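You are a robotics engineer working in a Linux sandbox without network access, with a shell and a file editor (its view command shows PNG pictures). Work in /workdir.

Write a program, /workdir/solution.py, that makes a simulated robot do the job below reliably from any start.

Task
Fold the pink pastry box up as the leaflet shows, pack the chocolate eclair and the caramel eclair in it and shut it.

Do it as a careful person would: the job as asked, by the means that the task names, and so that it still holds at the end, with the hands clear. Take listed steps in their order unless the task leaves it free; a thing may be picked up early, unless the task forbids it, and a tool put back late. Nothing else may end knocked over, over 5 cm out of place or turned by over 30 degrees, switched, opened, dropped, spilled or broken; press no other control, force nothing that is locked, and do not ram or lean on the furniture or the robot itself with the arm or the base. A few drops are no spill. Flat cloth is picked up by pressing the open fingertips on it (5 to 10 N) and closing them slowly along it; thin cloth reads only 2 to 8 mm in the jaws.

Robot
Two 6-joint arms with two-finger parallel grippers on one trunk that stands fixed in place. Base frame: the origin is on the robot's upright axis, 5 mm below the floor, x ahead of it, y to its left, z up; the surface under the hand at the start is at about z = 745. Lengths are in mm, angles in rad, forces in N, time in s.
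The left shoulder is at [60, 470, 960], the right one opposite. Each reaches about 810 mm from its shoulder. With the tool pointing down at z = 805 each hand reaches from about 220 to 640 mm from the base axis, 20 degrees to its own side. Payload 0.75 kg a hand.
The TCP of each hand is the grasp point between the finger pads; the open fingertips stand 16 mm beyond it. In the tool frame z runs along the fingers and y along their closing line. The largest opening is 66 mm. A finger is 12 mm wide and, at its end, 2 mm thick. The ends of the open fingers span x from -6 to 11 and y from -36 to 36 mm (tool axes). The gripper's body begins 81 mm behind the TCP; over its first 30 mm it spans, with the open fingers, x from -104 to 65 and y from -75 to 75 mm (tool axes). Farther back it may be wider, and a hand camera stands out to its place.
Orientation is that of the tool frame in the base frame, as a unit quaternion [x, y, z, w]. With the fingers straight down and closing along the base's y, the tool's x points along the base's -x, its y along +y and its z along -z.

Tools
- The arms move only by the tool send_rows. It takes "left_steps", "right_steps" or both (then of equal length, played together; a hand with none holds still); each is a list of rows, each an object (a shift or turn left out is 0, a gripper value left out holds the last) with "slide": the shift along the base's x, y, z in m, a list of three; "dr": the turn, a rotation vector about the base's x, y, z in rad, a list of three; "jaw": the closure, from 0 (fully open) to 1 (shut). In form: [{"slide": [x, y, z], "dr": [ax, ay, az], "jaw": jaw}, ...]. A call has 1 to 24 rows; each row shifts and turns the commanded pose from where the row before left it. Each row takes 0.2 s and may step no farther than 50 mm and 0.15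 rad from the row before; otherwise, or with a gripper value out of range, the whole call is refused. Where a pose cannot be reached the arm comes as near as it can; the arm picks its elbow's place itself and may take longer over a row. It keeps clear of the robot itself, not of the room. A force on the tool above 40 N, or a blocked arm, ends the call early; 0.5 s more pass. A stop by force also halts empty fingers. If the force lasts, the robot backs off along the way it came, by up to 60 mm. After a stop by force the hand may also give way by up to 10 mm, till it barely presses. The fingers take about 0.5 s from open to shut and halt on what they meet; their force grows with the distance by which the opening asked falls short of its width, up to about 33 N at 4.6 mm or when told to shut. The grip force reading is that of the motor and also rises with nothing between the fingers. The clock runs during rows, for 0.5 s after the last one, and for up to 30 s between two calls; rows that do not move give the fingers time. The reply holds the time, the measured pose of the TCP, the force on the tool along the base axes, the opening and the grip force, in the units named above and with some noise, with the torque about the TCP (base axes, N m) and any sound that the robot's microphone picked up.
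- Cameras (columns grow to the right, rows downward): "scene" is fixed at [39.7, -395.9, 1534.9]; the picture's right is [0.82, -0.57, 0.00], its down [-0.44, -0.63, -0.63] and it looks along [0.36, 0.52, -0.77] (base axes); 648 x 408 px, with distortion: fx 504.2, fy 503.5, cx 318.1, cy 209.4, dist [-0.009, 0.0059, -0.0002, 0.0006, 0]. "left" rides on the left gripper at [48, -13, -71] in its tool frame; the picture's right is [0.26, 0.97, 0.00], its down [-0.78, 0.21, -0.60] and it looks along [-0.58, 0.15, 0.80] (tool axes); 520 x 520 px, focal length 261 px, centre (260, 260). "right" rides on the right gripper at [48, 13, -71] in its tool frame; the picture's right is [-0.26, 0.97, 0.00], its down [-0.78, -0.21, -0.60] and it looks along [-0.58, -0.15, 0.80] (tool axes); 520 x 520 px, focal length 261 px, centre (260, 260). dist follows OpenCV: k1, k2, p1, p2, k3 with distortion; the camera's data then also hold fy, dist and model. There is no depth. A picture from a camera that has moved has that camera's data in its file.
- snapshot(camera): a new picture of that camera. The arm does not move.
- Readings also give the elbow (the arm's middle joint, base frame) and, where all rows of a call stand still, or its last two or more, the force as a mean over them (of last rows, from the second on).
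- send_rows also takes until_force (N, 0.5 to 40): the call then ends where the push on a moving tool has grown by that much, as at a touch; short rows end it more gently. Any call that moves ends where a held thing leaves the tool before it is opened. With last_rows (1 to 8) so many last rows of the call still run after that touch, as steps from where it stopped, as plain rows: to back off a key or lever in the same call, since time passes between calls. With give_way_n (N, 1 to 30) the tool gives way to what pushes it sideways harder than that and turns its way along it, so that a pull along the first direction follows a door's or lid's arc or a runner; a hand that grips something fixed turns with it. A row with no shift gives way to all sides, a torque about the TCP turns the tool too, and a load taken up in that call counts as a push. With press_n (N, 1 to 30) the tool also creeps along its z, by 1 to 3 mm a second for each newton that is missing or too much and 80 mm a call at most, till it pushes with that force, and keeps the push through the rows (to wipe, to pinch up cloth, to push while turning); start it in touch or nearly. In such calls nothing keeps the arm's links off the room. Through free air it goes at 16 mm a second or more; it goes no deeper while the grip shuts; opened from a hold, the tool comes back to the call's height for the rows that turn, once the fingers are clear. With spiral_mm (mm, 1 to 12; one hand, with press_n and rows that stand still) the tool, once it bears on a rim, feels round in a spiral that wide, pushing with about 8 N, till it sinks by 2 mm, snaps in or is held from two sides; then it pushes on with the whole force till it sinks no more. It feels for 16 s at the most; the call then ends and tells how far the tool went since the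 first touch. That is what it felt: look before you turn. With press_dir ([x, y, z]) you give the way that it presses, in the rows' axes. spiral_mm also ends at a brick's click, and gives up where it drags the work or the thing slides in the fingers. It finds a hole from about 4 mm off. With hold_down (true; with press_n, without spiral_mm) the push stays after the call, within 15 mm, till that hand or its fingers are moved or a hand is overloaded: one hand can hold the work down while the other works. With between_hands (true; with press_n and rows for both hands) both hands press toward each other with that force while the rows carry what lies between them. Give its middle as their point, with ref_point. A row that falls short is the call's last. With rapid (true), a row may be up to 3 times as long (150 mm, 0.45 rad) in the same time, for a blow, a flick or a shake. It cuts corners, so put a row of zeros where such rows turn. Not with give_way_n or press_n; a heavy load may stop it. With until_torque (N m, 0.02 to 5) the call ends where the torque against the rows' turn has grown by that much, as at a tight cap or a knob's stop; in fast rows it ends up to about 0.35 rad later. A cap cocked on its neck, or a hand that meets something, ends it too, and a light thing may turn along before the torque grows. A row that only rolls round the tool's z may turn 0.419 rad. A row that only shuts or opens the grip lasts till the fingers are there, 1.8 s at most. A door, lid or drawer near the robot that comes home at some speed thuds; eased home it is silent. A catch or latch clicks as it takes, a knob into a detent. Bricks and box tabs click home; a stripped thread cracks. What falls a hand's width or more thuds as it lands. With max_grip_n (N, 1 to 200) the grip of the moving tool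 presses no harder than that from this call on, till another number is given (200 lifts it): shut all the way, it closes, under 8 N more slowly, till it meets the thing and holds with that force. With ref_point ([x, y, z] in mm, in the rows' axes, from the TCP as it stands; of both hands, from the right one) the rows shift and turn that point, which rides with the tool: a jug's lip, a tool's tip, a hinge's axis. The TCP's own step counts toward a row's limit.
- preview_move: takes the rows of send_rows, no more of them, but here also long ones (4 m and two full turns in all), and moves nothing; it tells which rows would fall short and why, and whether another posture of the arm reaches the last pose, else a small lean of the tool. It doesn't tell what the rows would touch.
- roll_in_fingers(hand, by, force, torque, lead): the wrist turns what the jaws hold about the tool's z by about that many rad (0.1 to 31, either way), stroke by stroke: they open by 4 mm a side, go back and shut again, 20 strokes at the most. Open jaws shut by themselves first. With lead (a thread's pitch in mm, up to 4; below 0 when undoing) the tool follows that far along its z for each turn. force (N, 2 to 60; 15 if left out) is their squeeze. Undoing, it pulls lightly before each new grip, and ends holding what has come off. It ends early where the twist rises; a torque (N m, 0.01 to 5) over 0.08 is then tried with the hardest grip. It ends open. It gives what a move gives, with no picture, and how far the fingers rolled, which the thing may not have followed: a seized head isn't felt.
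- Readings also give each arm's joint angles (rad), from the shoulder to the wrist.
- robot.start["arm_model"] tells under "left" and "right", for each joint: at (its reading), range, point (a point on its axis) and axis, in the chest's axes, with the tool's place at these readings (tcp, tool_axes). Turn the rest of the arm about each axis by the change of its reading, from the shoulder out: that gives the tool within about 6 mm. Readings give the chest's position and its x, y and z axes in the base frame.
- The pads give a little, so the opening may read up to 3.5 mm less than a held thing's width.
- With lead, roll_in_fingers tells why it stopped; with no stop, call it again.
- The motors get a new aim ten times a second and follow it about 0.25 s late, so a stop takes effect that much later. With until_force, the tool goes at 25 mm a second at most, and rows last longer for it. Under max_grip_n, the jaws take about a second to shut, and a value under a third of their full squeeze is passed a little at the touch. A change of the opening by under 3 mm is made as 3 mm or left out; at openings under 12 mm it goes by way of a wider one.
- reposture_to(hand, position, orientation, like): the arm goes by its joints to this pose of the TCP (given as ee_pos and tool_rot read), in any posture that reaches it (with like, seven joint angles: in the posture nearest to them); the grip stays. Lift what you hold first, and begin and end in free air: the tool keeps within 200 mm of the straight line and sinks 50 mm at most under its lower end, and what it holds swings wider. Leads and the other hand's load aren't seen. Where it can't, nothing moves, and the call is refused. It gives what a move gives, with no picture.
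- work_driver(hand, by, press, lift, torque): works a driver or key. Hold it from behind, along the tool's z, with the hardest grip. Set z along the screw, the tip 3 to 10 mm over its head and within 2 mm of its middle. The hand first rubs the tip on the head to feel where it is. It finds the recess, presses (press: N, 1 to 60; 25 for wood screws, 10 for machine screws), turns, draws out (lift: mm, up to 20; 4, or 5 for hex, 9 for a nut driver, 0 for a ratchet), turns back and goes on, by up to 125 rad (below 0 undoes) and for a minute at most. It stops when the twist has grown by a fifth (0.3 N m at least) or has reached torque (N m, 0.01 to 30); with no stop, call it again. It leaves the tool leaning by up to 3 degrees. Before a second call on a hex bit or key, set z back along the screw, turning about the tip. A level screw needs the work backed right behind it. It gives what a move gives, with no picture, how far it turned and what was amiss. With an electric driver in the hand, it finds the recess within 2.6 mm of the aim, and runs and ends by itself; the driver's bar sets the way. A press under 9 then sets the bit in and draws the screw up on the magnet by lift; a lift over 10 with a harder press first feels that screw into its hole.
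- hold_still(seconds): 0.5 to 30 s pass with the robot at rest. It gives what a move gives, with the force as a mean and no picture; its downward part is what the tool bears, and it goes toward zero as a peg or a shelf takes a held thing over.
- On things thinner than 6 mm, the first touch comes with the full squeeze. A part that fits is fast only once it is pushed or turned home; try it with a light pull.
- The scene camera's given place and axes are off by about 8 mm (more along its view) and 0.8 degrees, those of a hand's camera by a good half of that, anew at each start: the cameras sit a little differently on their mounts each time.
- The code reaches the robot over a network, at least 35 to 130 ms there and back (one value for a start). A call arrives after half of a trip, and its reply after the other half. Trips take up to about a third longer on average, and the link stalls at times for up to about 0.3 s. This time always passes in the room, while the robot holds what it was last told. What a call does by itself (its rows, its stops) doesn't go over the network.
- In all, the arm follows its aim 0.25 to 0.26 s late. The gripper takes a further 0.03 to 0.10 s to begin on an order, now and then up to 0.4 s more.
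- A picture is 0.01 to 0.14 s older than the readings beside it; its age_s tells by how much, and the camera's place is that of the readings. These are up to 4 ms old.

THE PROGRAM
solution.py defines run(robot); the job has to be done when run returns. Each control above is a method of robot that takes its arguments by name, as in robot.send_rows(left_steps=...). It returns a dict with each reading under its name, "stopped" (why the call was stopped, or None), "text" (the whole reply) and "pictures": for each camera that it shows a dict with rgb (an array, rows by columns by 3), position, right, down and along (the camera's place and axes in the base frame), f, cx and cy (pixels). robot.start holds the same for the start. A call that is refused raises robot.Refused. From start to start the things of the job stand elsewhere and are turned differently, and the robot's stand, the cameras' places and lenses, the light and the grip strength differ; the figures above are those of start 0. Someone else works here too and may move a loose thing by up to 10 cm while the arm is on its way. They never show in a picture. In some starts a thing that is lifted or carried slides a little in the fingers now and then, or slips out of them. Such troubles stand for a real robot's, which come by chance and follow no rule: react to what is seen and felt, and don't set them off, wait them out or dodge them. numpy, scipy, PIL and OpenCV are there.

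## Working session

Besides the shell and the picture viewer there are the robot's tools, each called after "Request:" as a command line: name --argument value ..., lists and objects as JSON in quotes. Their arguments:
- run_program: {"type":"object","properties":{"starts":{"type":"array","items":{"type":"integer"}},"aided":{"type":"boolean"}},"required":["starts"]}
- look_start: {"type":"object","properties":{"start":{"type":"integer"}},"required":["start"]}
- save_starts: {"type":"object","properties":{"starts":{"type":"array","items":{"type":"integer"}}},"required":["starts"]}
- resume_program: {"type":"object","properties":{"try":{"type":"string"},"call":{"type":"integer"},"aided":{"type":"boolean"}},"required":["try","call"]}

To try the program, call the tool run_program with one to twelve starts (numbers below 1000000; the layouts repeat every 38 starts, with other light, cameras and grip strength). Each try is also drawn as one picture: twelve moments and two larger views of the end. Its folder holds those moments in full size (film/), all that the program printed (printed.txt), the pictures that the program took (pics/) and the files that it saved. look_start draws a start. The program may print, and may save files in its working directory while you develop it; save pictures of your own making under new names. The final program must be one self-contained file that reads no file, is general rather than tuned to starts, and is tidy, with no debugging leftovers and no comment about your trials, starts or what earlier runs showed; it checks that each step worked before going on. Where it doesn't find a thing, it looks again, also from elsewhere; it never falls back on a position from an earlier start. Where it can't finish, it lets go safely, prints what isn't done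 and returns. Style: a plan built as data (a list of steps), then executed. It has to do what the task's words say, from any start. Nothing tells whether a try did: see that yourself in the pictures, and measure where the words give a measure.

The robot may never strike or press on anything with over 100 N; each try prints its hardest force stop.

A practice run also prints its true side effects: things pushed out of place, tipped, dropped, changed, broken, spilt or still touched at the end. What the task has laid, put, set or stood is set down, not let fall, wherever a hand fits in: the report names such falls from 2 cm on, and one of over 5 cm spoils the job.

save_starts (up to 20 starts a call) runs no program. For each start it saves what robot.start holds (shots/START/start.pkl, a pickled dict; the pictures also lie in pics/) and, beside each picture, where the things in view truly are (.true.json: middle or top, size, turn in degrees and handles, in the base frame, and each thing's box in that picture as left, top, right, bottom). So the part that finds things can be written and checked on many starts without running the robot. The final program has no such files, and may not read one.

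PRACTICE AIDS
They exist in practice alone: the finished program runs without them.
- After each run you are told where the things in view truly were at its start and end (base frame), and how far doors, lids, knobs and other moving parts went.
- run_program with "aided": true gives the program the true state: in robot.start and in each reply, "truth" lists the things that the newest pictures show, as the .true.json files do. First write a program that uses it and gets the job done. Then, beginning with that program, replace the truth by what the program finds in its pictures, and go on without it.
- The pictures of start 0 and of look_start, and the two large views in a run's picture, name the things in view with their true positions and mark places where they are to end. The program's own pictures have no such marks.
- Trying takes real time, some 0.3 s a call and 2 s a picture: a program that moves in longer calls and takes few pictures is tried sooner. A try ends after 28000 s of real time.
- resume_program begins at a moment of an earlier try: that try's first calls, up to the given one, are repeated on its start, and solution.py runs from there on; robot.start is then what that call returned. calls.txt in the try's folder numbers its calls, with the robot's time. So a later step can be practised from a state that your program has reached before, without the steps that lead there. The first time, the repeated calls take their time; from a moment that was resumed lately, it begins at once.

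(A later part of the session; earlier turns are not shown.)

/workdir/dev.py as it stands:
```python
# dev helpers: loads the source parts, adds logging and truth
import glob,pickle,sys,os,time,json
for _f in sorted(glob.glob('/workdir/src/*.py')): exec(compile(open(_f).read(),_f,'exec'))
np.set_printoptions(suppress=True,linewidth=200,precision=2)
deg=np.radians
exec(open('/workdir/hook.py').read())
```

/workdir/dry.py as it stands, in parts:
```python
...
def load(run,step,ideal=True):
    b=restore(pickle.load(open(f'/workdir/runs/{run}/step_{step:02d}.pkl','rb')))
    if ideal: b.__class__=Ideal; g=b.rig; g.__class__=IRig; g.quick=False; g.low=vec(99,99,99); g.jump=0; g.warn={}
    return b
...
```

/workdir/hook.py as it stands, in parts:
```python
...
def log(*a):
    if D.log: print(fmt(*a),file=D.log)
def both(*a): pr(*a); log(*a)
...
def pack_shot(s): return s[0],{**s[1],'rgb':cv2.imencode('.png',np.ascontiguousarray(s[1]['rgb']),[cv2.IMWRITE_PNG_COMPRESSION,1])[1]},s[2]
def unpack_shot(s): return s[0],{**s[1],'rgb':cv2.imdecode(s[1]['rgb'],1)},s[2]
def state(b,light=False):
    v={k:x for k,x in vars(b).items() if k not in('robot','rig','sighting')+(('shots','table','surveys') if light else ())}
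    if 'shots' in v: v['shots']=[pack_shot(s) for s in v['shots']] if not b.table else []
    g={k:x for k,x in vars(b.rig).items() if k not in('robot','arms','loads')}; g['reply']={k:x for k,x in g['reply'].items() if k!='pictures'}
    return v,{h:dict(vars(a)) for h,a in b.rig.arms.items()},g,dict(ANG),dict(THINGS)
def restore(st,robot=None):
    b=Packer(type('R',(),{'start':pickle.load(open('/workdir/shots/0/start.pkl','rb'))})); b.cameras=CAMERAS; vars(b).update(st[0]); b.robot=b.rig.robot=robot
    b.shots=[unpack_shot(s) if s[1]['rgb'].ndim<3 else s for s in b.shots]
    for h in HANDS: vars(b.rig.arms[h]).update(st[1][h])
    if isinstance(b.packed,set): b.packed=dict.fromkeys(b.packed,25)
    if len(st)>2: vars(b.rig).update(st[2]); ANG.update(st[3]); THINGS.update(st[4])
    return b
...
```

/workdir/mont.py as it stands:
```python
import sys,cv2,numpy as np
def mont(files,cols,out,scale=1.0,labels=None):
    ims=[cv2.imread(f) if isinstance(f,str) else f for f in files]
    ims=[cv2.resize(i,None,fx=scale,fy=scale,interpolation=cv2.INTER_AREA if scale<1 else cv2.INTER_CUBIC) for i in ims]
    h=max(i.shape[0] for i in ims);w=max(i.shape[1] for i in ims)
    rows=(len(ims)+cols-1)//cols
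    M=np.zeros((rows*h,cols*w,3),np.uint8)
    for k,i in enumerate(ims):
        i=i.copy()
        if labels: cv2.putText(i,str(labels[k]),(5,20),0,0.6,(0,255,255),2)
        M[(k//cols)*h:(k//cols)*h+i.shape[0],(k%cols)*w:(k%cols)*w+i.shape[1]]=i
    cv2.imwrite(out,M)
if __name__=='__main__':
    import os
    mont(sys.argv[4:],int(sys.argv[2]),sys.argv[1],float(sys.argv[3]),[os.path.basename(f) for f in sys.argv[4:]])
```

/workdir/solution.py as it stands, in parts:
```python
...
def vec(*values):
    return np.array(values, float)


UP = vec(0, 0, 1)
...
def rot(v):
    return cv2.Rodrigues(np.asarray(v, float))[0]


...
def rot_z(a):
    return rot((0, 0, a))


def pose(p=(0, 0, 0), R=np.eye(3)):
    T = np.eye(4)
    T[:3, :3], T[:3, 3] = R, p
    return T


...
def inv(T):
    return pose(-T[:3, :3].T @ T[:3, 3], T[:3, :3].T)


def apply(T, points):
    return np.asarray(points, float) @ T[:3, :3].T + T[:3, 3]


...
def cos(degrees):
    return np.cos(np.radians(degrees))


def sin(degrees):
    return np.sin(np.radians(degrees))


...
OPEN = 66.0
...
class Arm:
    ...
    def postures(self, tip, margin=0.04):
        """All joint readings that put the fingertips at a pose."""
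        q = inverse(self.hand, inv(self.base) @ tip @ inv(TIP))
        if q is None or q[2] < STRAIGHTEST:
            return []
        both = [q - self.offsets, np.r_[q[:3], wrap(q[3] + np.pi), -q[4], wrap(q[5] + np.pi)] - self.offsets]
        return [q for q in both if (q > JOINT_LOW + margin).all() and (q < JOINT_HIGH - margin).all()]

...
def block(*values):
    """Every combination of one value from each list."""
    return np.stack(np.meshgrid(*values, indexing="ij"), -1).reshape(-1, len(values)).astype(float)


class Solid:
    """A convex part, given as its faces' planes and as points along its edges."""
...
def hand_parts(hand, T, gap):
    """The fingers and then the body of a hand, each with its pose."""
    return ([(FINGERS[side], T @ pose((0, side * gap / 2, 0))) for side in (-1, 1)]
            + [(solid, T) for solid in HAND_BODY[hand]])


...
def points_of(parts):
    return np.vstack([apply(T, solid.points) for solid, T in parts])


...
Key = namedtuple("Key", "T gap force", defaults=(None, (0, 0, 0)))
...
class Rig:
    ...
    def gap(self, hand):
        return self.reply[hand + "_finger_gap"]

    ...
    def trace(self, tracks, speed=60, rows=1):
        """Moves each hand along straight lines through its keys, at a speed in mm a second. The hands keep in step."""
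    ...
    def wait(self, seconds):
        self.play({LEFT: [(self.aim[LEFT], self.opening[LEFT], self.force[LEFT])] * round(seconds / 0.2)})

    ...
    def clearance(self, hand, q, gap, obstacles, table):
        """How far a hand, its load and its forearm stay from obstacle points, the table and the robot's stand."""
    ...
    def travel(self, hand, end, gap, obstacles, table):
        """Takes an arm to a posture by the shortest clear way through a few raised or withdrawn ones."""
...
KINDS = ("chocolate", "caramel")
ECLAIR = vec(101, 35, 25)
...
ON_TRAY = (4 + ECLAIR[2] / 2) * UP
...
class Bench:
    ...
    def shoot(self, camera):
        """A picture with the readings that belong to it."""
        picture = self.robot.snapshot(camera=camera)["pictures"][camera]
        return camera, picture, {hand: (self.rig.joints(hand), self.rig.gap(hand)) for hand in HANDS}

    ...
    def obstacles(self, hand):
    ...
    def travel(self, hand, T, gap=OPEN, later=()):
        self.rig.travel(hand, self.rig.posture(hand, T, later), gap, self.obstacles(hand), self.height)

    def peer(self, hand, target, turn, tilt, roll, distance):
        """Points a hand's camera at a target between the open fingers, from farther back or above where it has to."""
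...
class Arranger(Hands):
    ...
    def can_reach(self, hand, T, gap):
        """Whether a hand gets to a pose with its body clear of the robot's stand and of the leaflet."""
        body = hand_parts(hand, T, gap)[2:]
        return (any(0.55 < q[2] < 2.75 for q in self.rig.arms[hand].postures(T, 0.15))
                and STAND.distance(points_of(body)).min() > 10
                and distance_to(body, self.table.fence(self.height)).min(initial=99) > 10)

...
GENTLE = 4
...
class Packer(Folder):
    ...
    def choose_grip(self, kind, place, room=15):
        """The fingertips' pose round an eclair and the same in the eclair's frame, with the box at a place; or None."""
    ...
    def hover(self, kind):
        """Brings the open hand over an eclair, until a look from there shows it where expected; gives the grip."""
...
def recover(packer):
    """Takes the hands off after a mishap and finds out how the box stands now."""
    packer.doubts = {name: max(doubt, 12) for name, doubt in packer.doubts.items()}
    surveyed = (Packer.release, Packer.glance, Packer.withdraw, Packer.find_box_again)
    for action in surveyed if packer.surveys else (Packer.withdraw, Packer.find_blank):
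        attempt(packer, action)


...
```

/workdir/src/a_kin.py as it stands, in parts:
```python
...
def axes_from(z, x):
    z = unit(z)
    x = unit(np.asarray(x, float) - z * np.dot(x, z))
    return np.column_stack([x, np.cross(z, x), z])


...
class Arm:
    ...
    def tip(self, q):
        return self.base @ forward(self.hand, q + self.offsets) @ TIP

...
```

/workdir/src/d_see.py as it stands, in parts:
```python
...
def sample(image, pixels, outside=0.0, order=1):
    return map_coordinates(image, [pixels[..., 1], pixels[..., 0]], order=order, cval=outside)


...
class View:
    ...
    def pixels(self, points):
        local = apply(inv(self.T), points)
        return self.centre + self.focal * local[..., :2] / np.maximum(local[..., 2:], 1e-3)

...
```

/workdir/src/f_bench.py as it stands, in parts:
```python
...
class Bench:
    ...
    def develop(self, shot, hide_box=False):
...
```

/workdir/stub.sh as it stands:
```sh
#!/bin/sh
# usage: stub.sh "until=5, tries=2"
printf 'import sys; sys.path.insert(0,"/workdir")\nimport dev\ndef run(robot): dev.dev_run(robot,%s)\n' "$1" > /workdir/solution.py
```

```bash
cd /workdir && cat > exp1.py <<'E'
def exp1(b, leans):
    def truth(kind):
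        b.shoot('scene'); t=THINGS[kind+' eclair']; return t
    def est(kind):
        t=truth(kind); return pose((*(vec(*t['centre'][:2])+off[kind]),b.height+ON_TRAY[2]),rot_z(deg(t['yaw'])))
    def keep(kind,tag):
        s=b.shoot(RIGHT if tag!='scene' else 'scene')
        pickle.dump((pack_shot(s),state(b,True),kind,tag,{k:dict(THINGS[k+' eclair']) for k in KINDS},off),open(f'ec_{D.calls:04d}.pkl','wb'))
    off={}
    for kind in KINDS:
        b.hover(kind); off[kind]=b.eclairs[kind][:2,3]-truth(kind)['centre'][:2]; both(kind,off[kind])
    home=dict(b.eclairs)
    for kind,lean in leans:
      try:
        b.peer(RIGHT,vec(430,-150,b.height+16),0,8,0,240)
        for k in KINDS: b.eclairs[k]=est(k)
        t=truth(kind); both('NOW',kind,t['centre'],t['yaw'],'tilt',t['tilt'],t['foot_top_z'])
        keep(kind,'far'); keep(kind,'scene')
        P,grip=b.choose_grip(kind,b.place,5)
        b.travel(RIGHT,pose(60*UP)@P,OPEN); keep(kind,'hover')
        if not lean: continue
        side=45<t['tilt']<135
        wide,high=(25,33) if side else (33,25)
        E=P@inv(grip); del b.eclairs[kind]
        P=pose((9 if side else 3)*UP)@P
        b.rig.trace({RIGHT:[Key(pose(35*UP)@P,54),Key(P)]},50)
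        b.rig.grip(RIGHT,0,GENTLE); b.rig.wait(0.6); both(' gap',b.rig.gap(RIGHT))
        b.rig.trace({RIGHT:[Key(pose(50*UP)@P)]}); keep(kind,'held')
        g=inv(pose((high/2-12.5)*UP)@E)@P
        best=None
        for turn in (0,20,-20,40,-40):
          for s in (1,-1):
            a=deg(lean)*s
            Q=pose((*home[kind][:2,3],b.height+4+(wide*abs(sin(a))+high*cos(a))/2),rot_z(deg(turn))@E[:3,:3]@rot((a,0,0)))@g
            up=max(2,b.height+9-points_of(hand_parts(RIGHT,Q,wide+8))[:,2].min()); Q=pose(up*UP)@Q
            if b.can_reach(RIGHT,Q,OPEN) and b.can_reach(RIGHT,Q@pose(-50*UP),OPEN):
                c=min(b.rig.clearance(RIGHT,q,wide+8,b.obstacles(RIGHT),b.height-20) for q in b.rig.arms[RIGHT].postures(Q))
                if c>-3 and (best is None): best=Q,turn,s,up,c
        both(' lean',lean,best and best[1:])
        Q=best[0]
        b.rig.loads[RIGHT]=[Solid(apply(inv(grip),block(*np.outer(ECLAIR,(-0.5,0.5)))))]
        b.travel(RIGHT,pose(40*UP)@Q,0,[Q])
        b.rig.trace({RIGHT:[Key(Q)]},30); b.rig.grip(RIGHT,b.rig.gap(RIGHT)+12,GENTLE); b.rig.loads[RIGHT]=[]; b.rig.wait(0.6)
        b.shoot(RIGHT); both(' opened tilt',THINGS[kind+' eclair']['tilt'])
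        b.rig.trace({RIGHT:[Key(Q@pose(-45*UP))]},40); b.rig.grip(RIGHT,OPEN,200)
      except Failure as e: both('FAIL',e); recover(b)
exp1(b,[('chocolate',55),('chocolate',62),('chocolate',50),('chocolate',62),('chocolate',0),('caramel',62),('caramel',45),('caramel',58),('caramel',50),('caramel',0)])
E
./stub.sh "until=14,pre=\"exec(open('/workdir/exp1.py').read(),{**globals(),'b':b})\""; cat solution.py
```

```text
import sys; sys.path.insert(0,"/workdir")
import dev
def run(robot): dev.dev_run(robot,until=14,pre="exec(open('/workdir/exp1.py').read(),{**globals(),'b':b})")
```

Request:
resume_program --try "071_start139" --call 349 --aided true

```text
start 139: the program ran to its end; ended at 890 s after 189 calls; force stops 0; side effects: none; picture: runs/073_start139/film.png
truly, at the start (base frame, mm): pink pastry box middle [376.0, 84.0, 748.0], turned -96.0 degrees; chocolate eclair middle [536.0, -244.0, 763.0], turned -114.0 degrees; pink pastry box inside top [380.0, 84.0, 750.0], turned -96.0 degrees; caramel eclair middle [465.0, -216.0, 763.0], turned -110.0 degrees; pink pastry box right inner wall middle [357.0, -86.0, 748.0], turned to -0.0 degrees (shut 90.0, open 0.0); pink pastry box right wall top middle [360.0, -57.0, 748.0], turned to -0.0 degrees (shut 90.0, open 0.0); white eclair tray middle [500.0, -230.0, 751.0], turned 158.0 degrees; pink pastry box right outer wall middle [364.0, -26.0, 748.0], turned to -0.0 degrees (shut 90.0, open 0.0); pink pastry box right back ear middle [442.0, -26.0, 748.0], turned to 0.0 degrees (shut 90.0, open 0.0); pink pastry box front wall middle [297.0, 93.0, 748.0], turned to 0.0 degrees (shut 90.0, open 0.0); pink pastry box right front ear middle [288.0, -9.0, 748.0], turned to -0.0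 degrees (shut 90.0, open 0.0); pink pastry box right lid wing middle [522.0, -24.0, 748.0], turned to 0.0 degrees (shut 90.0, open 0.0); pink pastry box left front ear middle [309.0, 194.0, 748.0], turned to -0.0 degrees (shut 90.0, open 0.0); pink pastry box left outer wall middle [388.0, 195.0, 748.0], turned to -0.0 degrees (shut 90.0, open 0.0); pink pastry box back wall middle [454.0, 76.0, 748.0], turned to -0.0 degrees (shut 90.0, open 0.0); pink pastry box left wall top middle [391.0, 225.0, 748.0], turned to -0.0 degrees (shut 90.0, open 0.0)
truly, at the end (base frame, mm): pink pastry box middle [394.0, 93.0, 748.0], turned -89.0 degrees; chocolate eclair middle [542.0, -249.0, 762.0], turned -157.0 degrees; pink pastry box inside top [398.0, 93.0, 750.0], turned -89.0 degrees; caramel eclair middle [477.0, -216.0, 763.0], turned -115.0 degrees; white eclair tray middle [500.0, -230.0, 751.0], turned 158.0 degrees; pink pastry box right lid wing middle [465.0, 2.0, 850.0], turned to 1.3 degrees (shut 90.0, open 0.0); pink pastry box left lid wing middle [462.0, 185.0, 851.0], turned to 2.8 degrees (shut 90.0, open 0.0); pink pastry box right wall top middle [395.0, 13.0, 803.0], turned to 90.3 degrees (shut 90.0, open 0.0); pink pastry box right outer wall middle [395.0, 9.0, 776.0], turned to 89.5 degrees (shut 90.0, open 0.0); pink pastry box left wall top middle [393.0, 173.0, 803.0], turned to 89.4 degrees (shut 90.0, open 0.0); pink pastry box right inner wall middle [395.0, 16.0, 776.0], turned to 88.9 degrees (shut 90.0, open 0.0); pink pastry box left outer wall middle [393.0, 176.0, 776.0], turned to 89.5 degrees (shut 90.0, open 0.0); pink pastry box left inner wall middle [393.0, 169.0, 776.0], turned to 89.9 degrees (shut 90.0, open 0.0); pink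 pastry box tuck flap middle [491.0, 94.0, 918.0], turned to -0.1 degrees (shut 90.0, open 0.0); pink pastry box lid middle [464.0, 94.0, 850.0], turned to -20.4 degrees (shut 90.0, open 0.0); pink pastry box front wall middle [343.0, 92.0, 775.0], turned to 90.1 degrees (shut 90.0, open 0.0)
truly, parts that move: pink pastry box right inner wall turns from 90 (shut) to 0 (open) degrees: -0 at the start, -0 to 109.6 on the way, 88.9 at the end; pink pastry box right wall top turns from 90 (shut) to 0 (open) degrees: -0 at the start, -0 to 98.3 on the way, 90.3 at the end; pink pastry box right outer wall turns from 90 (shut) to 0 (open) degrees: -0 at the start, -0 to 90.5 on the way, 89.5 at the end; pink pastry box right back ear turns from 90 (shut) to 0 (open) degrees: 0 at the start, -34.5 to 152.9 on the way, 89.4 at the end; pink pastry box front wall turns from 90 (shut) to 0 (open) degrees: 0 at the start, 0 to 90.4 on the way, 90.1 at the end; pink pastry box right front ear turns from 90 (shut) to 0 (open) degrees: -0 at the start, -10.7 to 157.7 on the way, 89.4 at the end; pink pastry box right lid wing turns from 90 (shut) to 0 (open) degrees: 0 at the start, 0 to 1.5 on the way, 1.3 at the end; pink pastry box left front ear turns from 90 (shut) to 0 (open) degrees: -0 at the start, -0 to 159.1 on the way, 89.4 at the end
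```

```bash
cd /workdir && cat src/*.py > solution.py; cat runs/073_start139/out.txt | cut -c1-200; cat > t2.py <<'E'
from dev import *
from mont import mont
ims=[];lab=[]
for f in sorted(glob.glob(f'runs/{sys.argv[1]}/ec_*.pkl')):
    s,st,kind,tag,tr,off=pickle.load(open(f,'rb'))
    if tag in sys.argv[2:]: ims.append(unpack_shot(s)[1]['rgb'][:330,60:460,::-1]); lab.append(f"{f[-8:-4]} {kind[:4]} {tr[kind]['tilt']}")
mont(ims,5,'v/m.png',0.75,lab)
E
python t2.py 073_start139 hover held
```

```text
resumed (np.float64(0.5000000000000284), '/workdir/runs/071_start139/step_15.json')
look#356 hover:69 place_box_for:51 bring:175 look:204 0s sh0.77 n362 moved[-0 -1]0 err[3 3]-1
chocolate [0.81 -1.06]
caramel [-0.19 -1.69]
NOW chocolate [536.0, -244.0, 763.0] -114.0 tilt 0 [751.0, 776.0]
gap 29.8
lean 55 (-20, -1, np.float64(12.017363716450973), np.float64(3.2234049592466363))
opened tilt 60
NOW chocolate [547.0, -258.0, 766.0] -138.0 tilt 113 [744.0, 788.0]
gap 22.0
lean 62 (-20, -1, np.float64(18.13767702809264), np.float64(15.223294221683872))
opened tilt 113
NOW chocolate [532.0, -237.0, 766.0] -159.0 tilt 113 [744.0, 788.0]
gap 21.7
lean 50 (0, -1, np.float64(2.7231384337367217), np.float64(4.215999177663594))
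opened tilt 158
NOW chocolate [536.0, -242.0, 763.0] -160.0 tilt 159 [744.0, 782.0]
gap 30.7
lean 62 (0, -1, np.float64(23.0003661625866), np.float64(11.939420220110282))
opened tilt 158
NOW chocolate [534.0, -234.0, 763.0] -169.0 tilt 159 [744.0, 782.0]
NOW caramel [465.0, -216.0, 763.0] -110.0 tilt 0 [751.0, 776.0]
gap 30.1
lean 62 (0, 1, np.float64(23.0003661625866), np.float64(11.054099928593303))
opened tilt 0
NOW caramel [477.0, -222.0, 763.0] -111.0 tilt 0 [751.0, 776.0]
gap 30.7
lean 45 (0, 1, np.float64(9.862893306201386), np.float64(5.73894052679168))
opened tilt 0
NOW caramel [469.0, -216.0, 763.0] -109.0 tilt 0 [751.0, 776.0]
gap 29.4
lean 58 (0, 1, np.float64(15.694689224913418), np.float64(4.5743663074162395))
opened tilt 0
NOW caramel [474.0, -218.0, 763.0] -108.0 tilt 0 [751.0, 776.0]
gap 30.4
lean 50 (0, 1, np.float64(11.011506347207046), np.float64(4.9923983593974555))
opened tilt 0
NOW caramel [477.0, -216.0, 763.0] -115.0 tilt 0 [751.0, 776.0]
== 15 pack the chocolate eclair call 538 t890 at [397 90]-90
```

View /workdir/v/m.png

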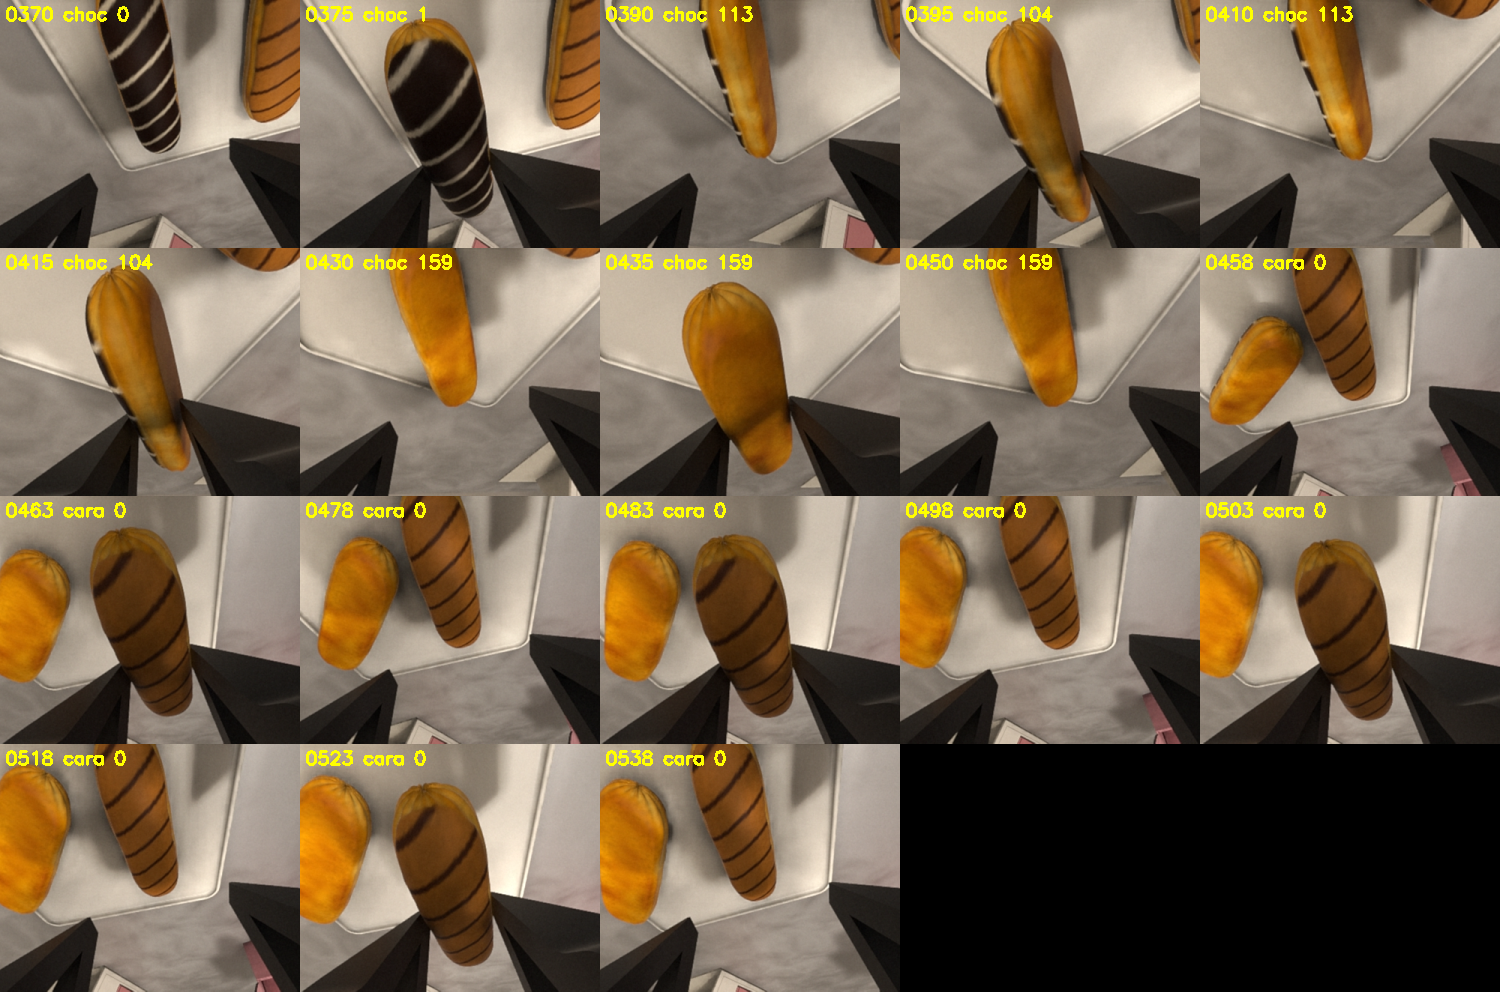

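```bash
cd /workdir && cat > t3.py <<'E'
from dev import *
from mont import mont
ims=[]
for f in sorted(glob.glob(f'runs/{sys.argv[1]}/ec_*.pkl')):
    s,st,kind,tag,tr,off=pickle.load(open(f,'rb'))
    if tag!='held': continue
    b=restore(st); v=b.develop(unpack_shot(s))
    T=b.rig.tip(RIGHT); E=pose(T[:3,3]+(0,0,3.5),axes_from(UP,T[:3,0]))
    pts=block(np.arange(-34,6,1.5),np.arange(-24,25,2),(0,)).reshape(-1,25,3)
    px=v.pixels(apply(E,pts*(-1,1,1)))
    red=np.log(sample(v.rgb[...,0].copy(),px)+15)
    e=np.abs(np.diff(red,axis=0)).mean(0)
    print(f[-8:-4],kind[:4],tr[kind]['tilt'],(e*100).round().astype(int))
    ims.append(cv2.resize(np.dstack([sample(c,px) for c in cv2.split(v.rgb)])[...,::-1].astype(np.uint8),None,fx=8,fy=6,interpolation=0))
mont(ims,4,'v/m.png')
E
python t3.py 073_start139; grep -n "hide_box" src/*.py; grep -n "def sample" -A6 src/d_see.py; grep -n "^def " src/a_kin.py
```

```text
0375 choc 1 [ 6  7  7  8  8 19 24 21 21 22 24 24 25 23 23 24 24 22 21 12 13  9  7  7  7]
0395 choc 104 [ 5  6  5  5  5  6  7  5  3  3  3  3  3  3  3  3  2 11 15  9  7  7  6  6  5]
0415 choc 104 [ 6  6  6  6  6  6  7  6  4  4  3  3  3  3  3  3  4 11 16 10 11 10  9  8  7]
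0435 choc 159 [ 6  5  6  6  8  7  3  3  3  3  4  4  4  3  3  3  3  3  4  4  4  8 10  9  9]
0463 cara 0 [ 5  7  7  7  7  9 10 10 12 13 11 11 10 10 11 10 10 10 10  9  9  9  8  8  8]
0483 cara 0 [ 6  7  7  7  7  8  9 11 13 13 12 11 10 10 10 10 10 10 10 10 11 10  9  8  8]
0503 cara 0 [ 6  7  7  7  7  8 11 12 12 10 10 11 10 11 10 11 11 10 10 11  8  9  8  8  8]
0523 cara 0 [ 6  6  7  7  7  9  9 11 12 12 11 11 11 10 10 11 10 10 10 11 10  9  9  8  8]
src/f_bench.py:44:    def develop(self, shot, hide_box=False):
src/f_bench.py:47:        if hide_box:
src/f_bench.py:56:    def view(self, camera, hide_box=False):
src/f_bench.py:57:        return self.develop(self.shoot(camera), hide_box)
src/f_bench.py:214:            view, before = self.develop(self.shots[-1], hide_box=True), self.tray
src/f_bench.py:236:                found = find_eclair(self.develop(shot, hide_box=True), kind, middle, 300)
src/j_pack.py:74:            found = self.eclairs[kind] = find_eclair(self.view(RIGHT, hide_box=True), kind, before, 50)
12:def sample(image, pixels, outside=0.0, order=1):
13-    return map_coordinates(image, [pixels[..., 1], pixels[..., 0]], order=order, cval=outside)
14-
15-
16-def search(score, points, place, reach, turn, step, halvings=3):
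17-    """The best score of a thing's points as it slides and turns about a place, and where it is; from coarse to fine."""
18-    radius = np.sqrt((points[:, :2]**2).sum(1).mean())
21:def vec(*values):
28:def unit(v):
33:def rot(v):
37:def rotvec(R):
41:def rot_y(a):
45:def rot_z(a):
49:def pose(p=(0, 0, 0), R=np.eye(3)):
55:def nudge(x):
59:def inv(T):
63:def apply(T, points):
67:def difference(A, B):
72:def apart(A, B):
76:def blend(A, B, t):
81:def slid(place, x, y, turn):
85:def yaw_of(T):
89:def wrap(a):
93:def axes_from(z, x):
99:def cos(degrees):
103:def sin(degrees):
107:def tool(heading, tilt, camera_side):
112:def rolled_tool(heading, tilt, roll):
131:def shoulder(hand):
135:def heading_to(hand, point):
139:def links(hand, q):
150:def forward(hand, q):
154:def inverse(hand, T):
169:def joint_lines(hand, q):
180:def weight_torques(hand, q):
191:def jacobian(hand, q):
197:def nominal_mount(hand):
```

View /workdir/v/m.png

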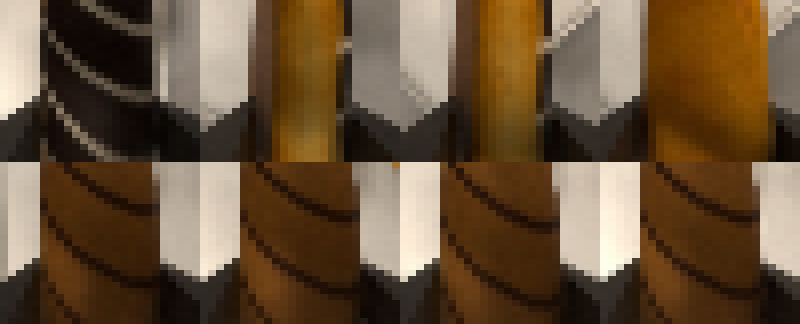

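```bash
cd /workdir && cat sub2.py ed.py && grep -n "def ends\|def block" -A4 src/*.py && sed -n 8,16p src/b_shape.py && grep -n "side_keys" src/*.py && grep -n "def side_keys" -A30 src/i_fold.py
```

```text
import glob,re
def sub(old,new):
    """whitespace-insensitive replace of one occurrence over src"""
    pat=re.compile(r'\s+'.join(map(re.escape,old.split())))
    hits=[(f,m) for f in glob.glob('/workdir/src/*.py') for m in pat.finditer(open(f).read())]
    assert len(hits)==1,(old,len(hits))
    f,m=hits[0]; s=open(f).read(); open(f,'w').write(s[:m.start()]+new+s[m.end():])
def sub(name,old,new,count=1):
    import glob
    p=glob.glob(f'/workdir/src/{name}_*.py')[0] if len(name)==1 else name; s=open(p).read()
    assert s.count(old)>=1 and (count!=1 or s.count(old)==1),(p,s.count(old),old)
    open(p,'w').write(s.replace(old,new))
def redef(name,fn,new):
    "replaces a whole function or method"
    import glob,ast
    p=glob.glob(f'/workdir/src/{name}_*.py')[0]; s=open(p).read(); L=s.split('\n')
    n=[x for x in ast.walk(ast.parse(s)) if isinstance(x,ast.FunctionDef) and x.name==fn]; assert len(n)==1,(fn,len(n))
    L[n[0].lineno-1:n[0].end_lineno+(0 if new else 1)]=new.strip('\n').split('\n') if new else []; open(p,'w').write('\n'.join(L))
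src/b_shape.py:5:def block(*values):
src/b_shape.py-6-    """Every combination of one value from each list."""
src/b_shape.py-7-    return np.stack(np.meshgrid(*values, indexing="ij"), -1).reshape(-1, len(values)).astype(float)
src/b_shape.py-8-
src/b_shape.py-9-


class Solid:
    """A convex part, given as its faces' planes and as points along its edges."""

    def __init__(self, corners, step=9.0):
        hull = ConvexHull(corners)
        self.corners = corners
        self.planes = np.unique(hull.equations.round(4), axis=0)
src/i_fold.py:203:    def side_keys(self, hand, y, *stations):
src/i_fold.py:220:            self.go(hand, *self.side_keys(hand, y, *stations), speed=speed)
src/i_fold.py:223:            self.reach(hand, self.side_keys(hand, -15, station)[0].T, station[4], later)
src/i_fold.py:227:        later = self.side_keys(hand, -15, rolling(15), rolling(90), (-1, 79, 16, 0, 0, 0, 0))
src/i_fold.py:252:        self.go(hand, *self.side_keys(hand, -15, (-1, 79, 18, 0, 0, 0, 0)), speed=50, rows=5)
src/i_fold.py:267:            self.go(hand, *self.side_keys(hand, -15, *stations), speed=50, rows=rows)
203:    def side_keys(self, hand, y, *stations):
204-        """A station: the finger (1 outer, -1 inner), its way out and up, the tilt, the opening, the push out and up."""
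205-        out = vec(-SIDE[hand], 0, 0)
206-        return [finger_at(out * x + (0, y, z),
207-                          rot((np.interp(x, (90, 150), (0.38, 0)), 0, 0)) @ inward(hand, tilt, FRONTWARD),
208-                          finger * out, gap, outward * out + upward * UP)
209-                for finger, x, z, tilt, gap, outward, upward in stations]
210-
211-    def raise_side(self, hand):
212-        """Gets a finger under a side's far edge, rolls the outer wall upright and bends the inner wall over."""
213-        def rolling(outer, bend=38, out=20, off=2, force=2):
214-            a = outer + bend
215-            return (1, 83.2 + 62 * cos(outer) + out * cos(a) + off * sin(a),
216-                    1.5 + 62 * sin(outer) + out * sin(a) - off * cos(a),
217-                    55, 50, -force * sin(a), force * cos(a))
218-
219-        def run(*stations, y=-15, speed=50):
220-            self.go(hand, *self.side_keys(hand, y, *stations), speed=speed)
221-
222-        def enter(station):
223-            self.reach(hand, self.side_keys(hand, -15, station)[0].T, station[4], later)
224-            self.expect(30, {hand + " outer": 30, hand + " top": 40, hand + " inner": 20})
225-
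226-        outer, bend = self.angles[hand + " outer"], self.angles[hand + " top"] + self.angles[hand + " inner"]
227-        later = self.side_keys(hand, -15, rolling(15), rolling(90), (-1, 79, 16, 0, 0, 0, 0))
228-        if outer > 30 and bend > 65:
229-            x, z = 93 + 48 * cos(outer), 42 * sin(outer) - 5
230-            enter((1, x + 35, z + 50, 35, OPEN, 0, 0))
231-            return run((1, x, z, 35, OPEN, 0, 0), (1, 92, 42, 35, OPEN, -2, 0), (1, 96, 44, 15, 62, -1, -1))
232-        if 62 * sin(outer) + 53 * sin(outer + bend) > 30:
233-            enter(rolling(outer, bend / 2, 85, 8, 0))
```

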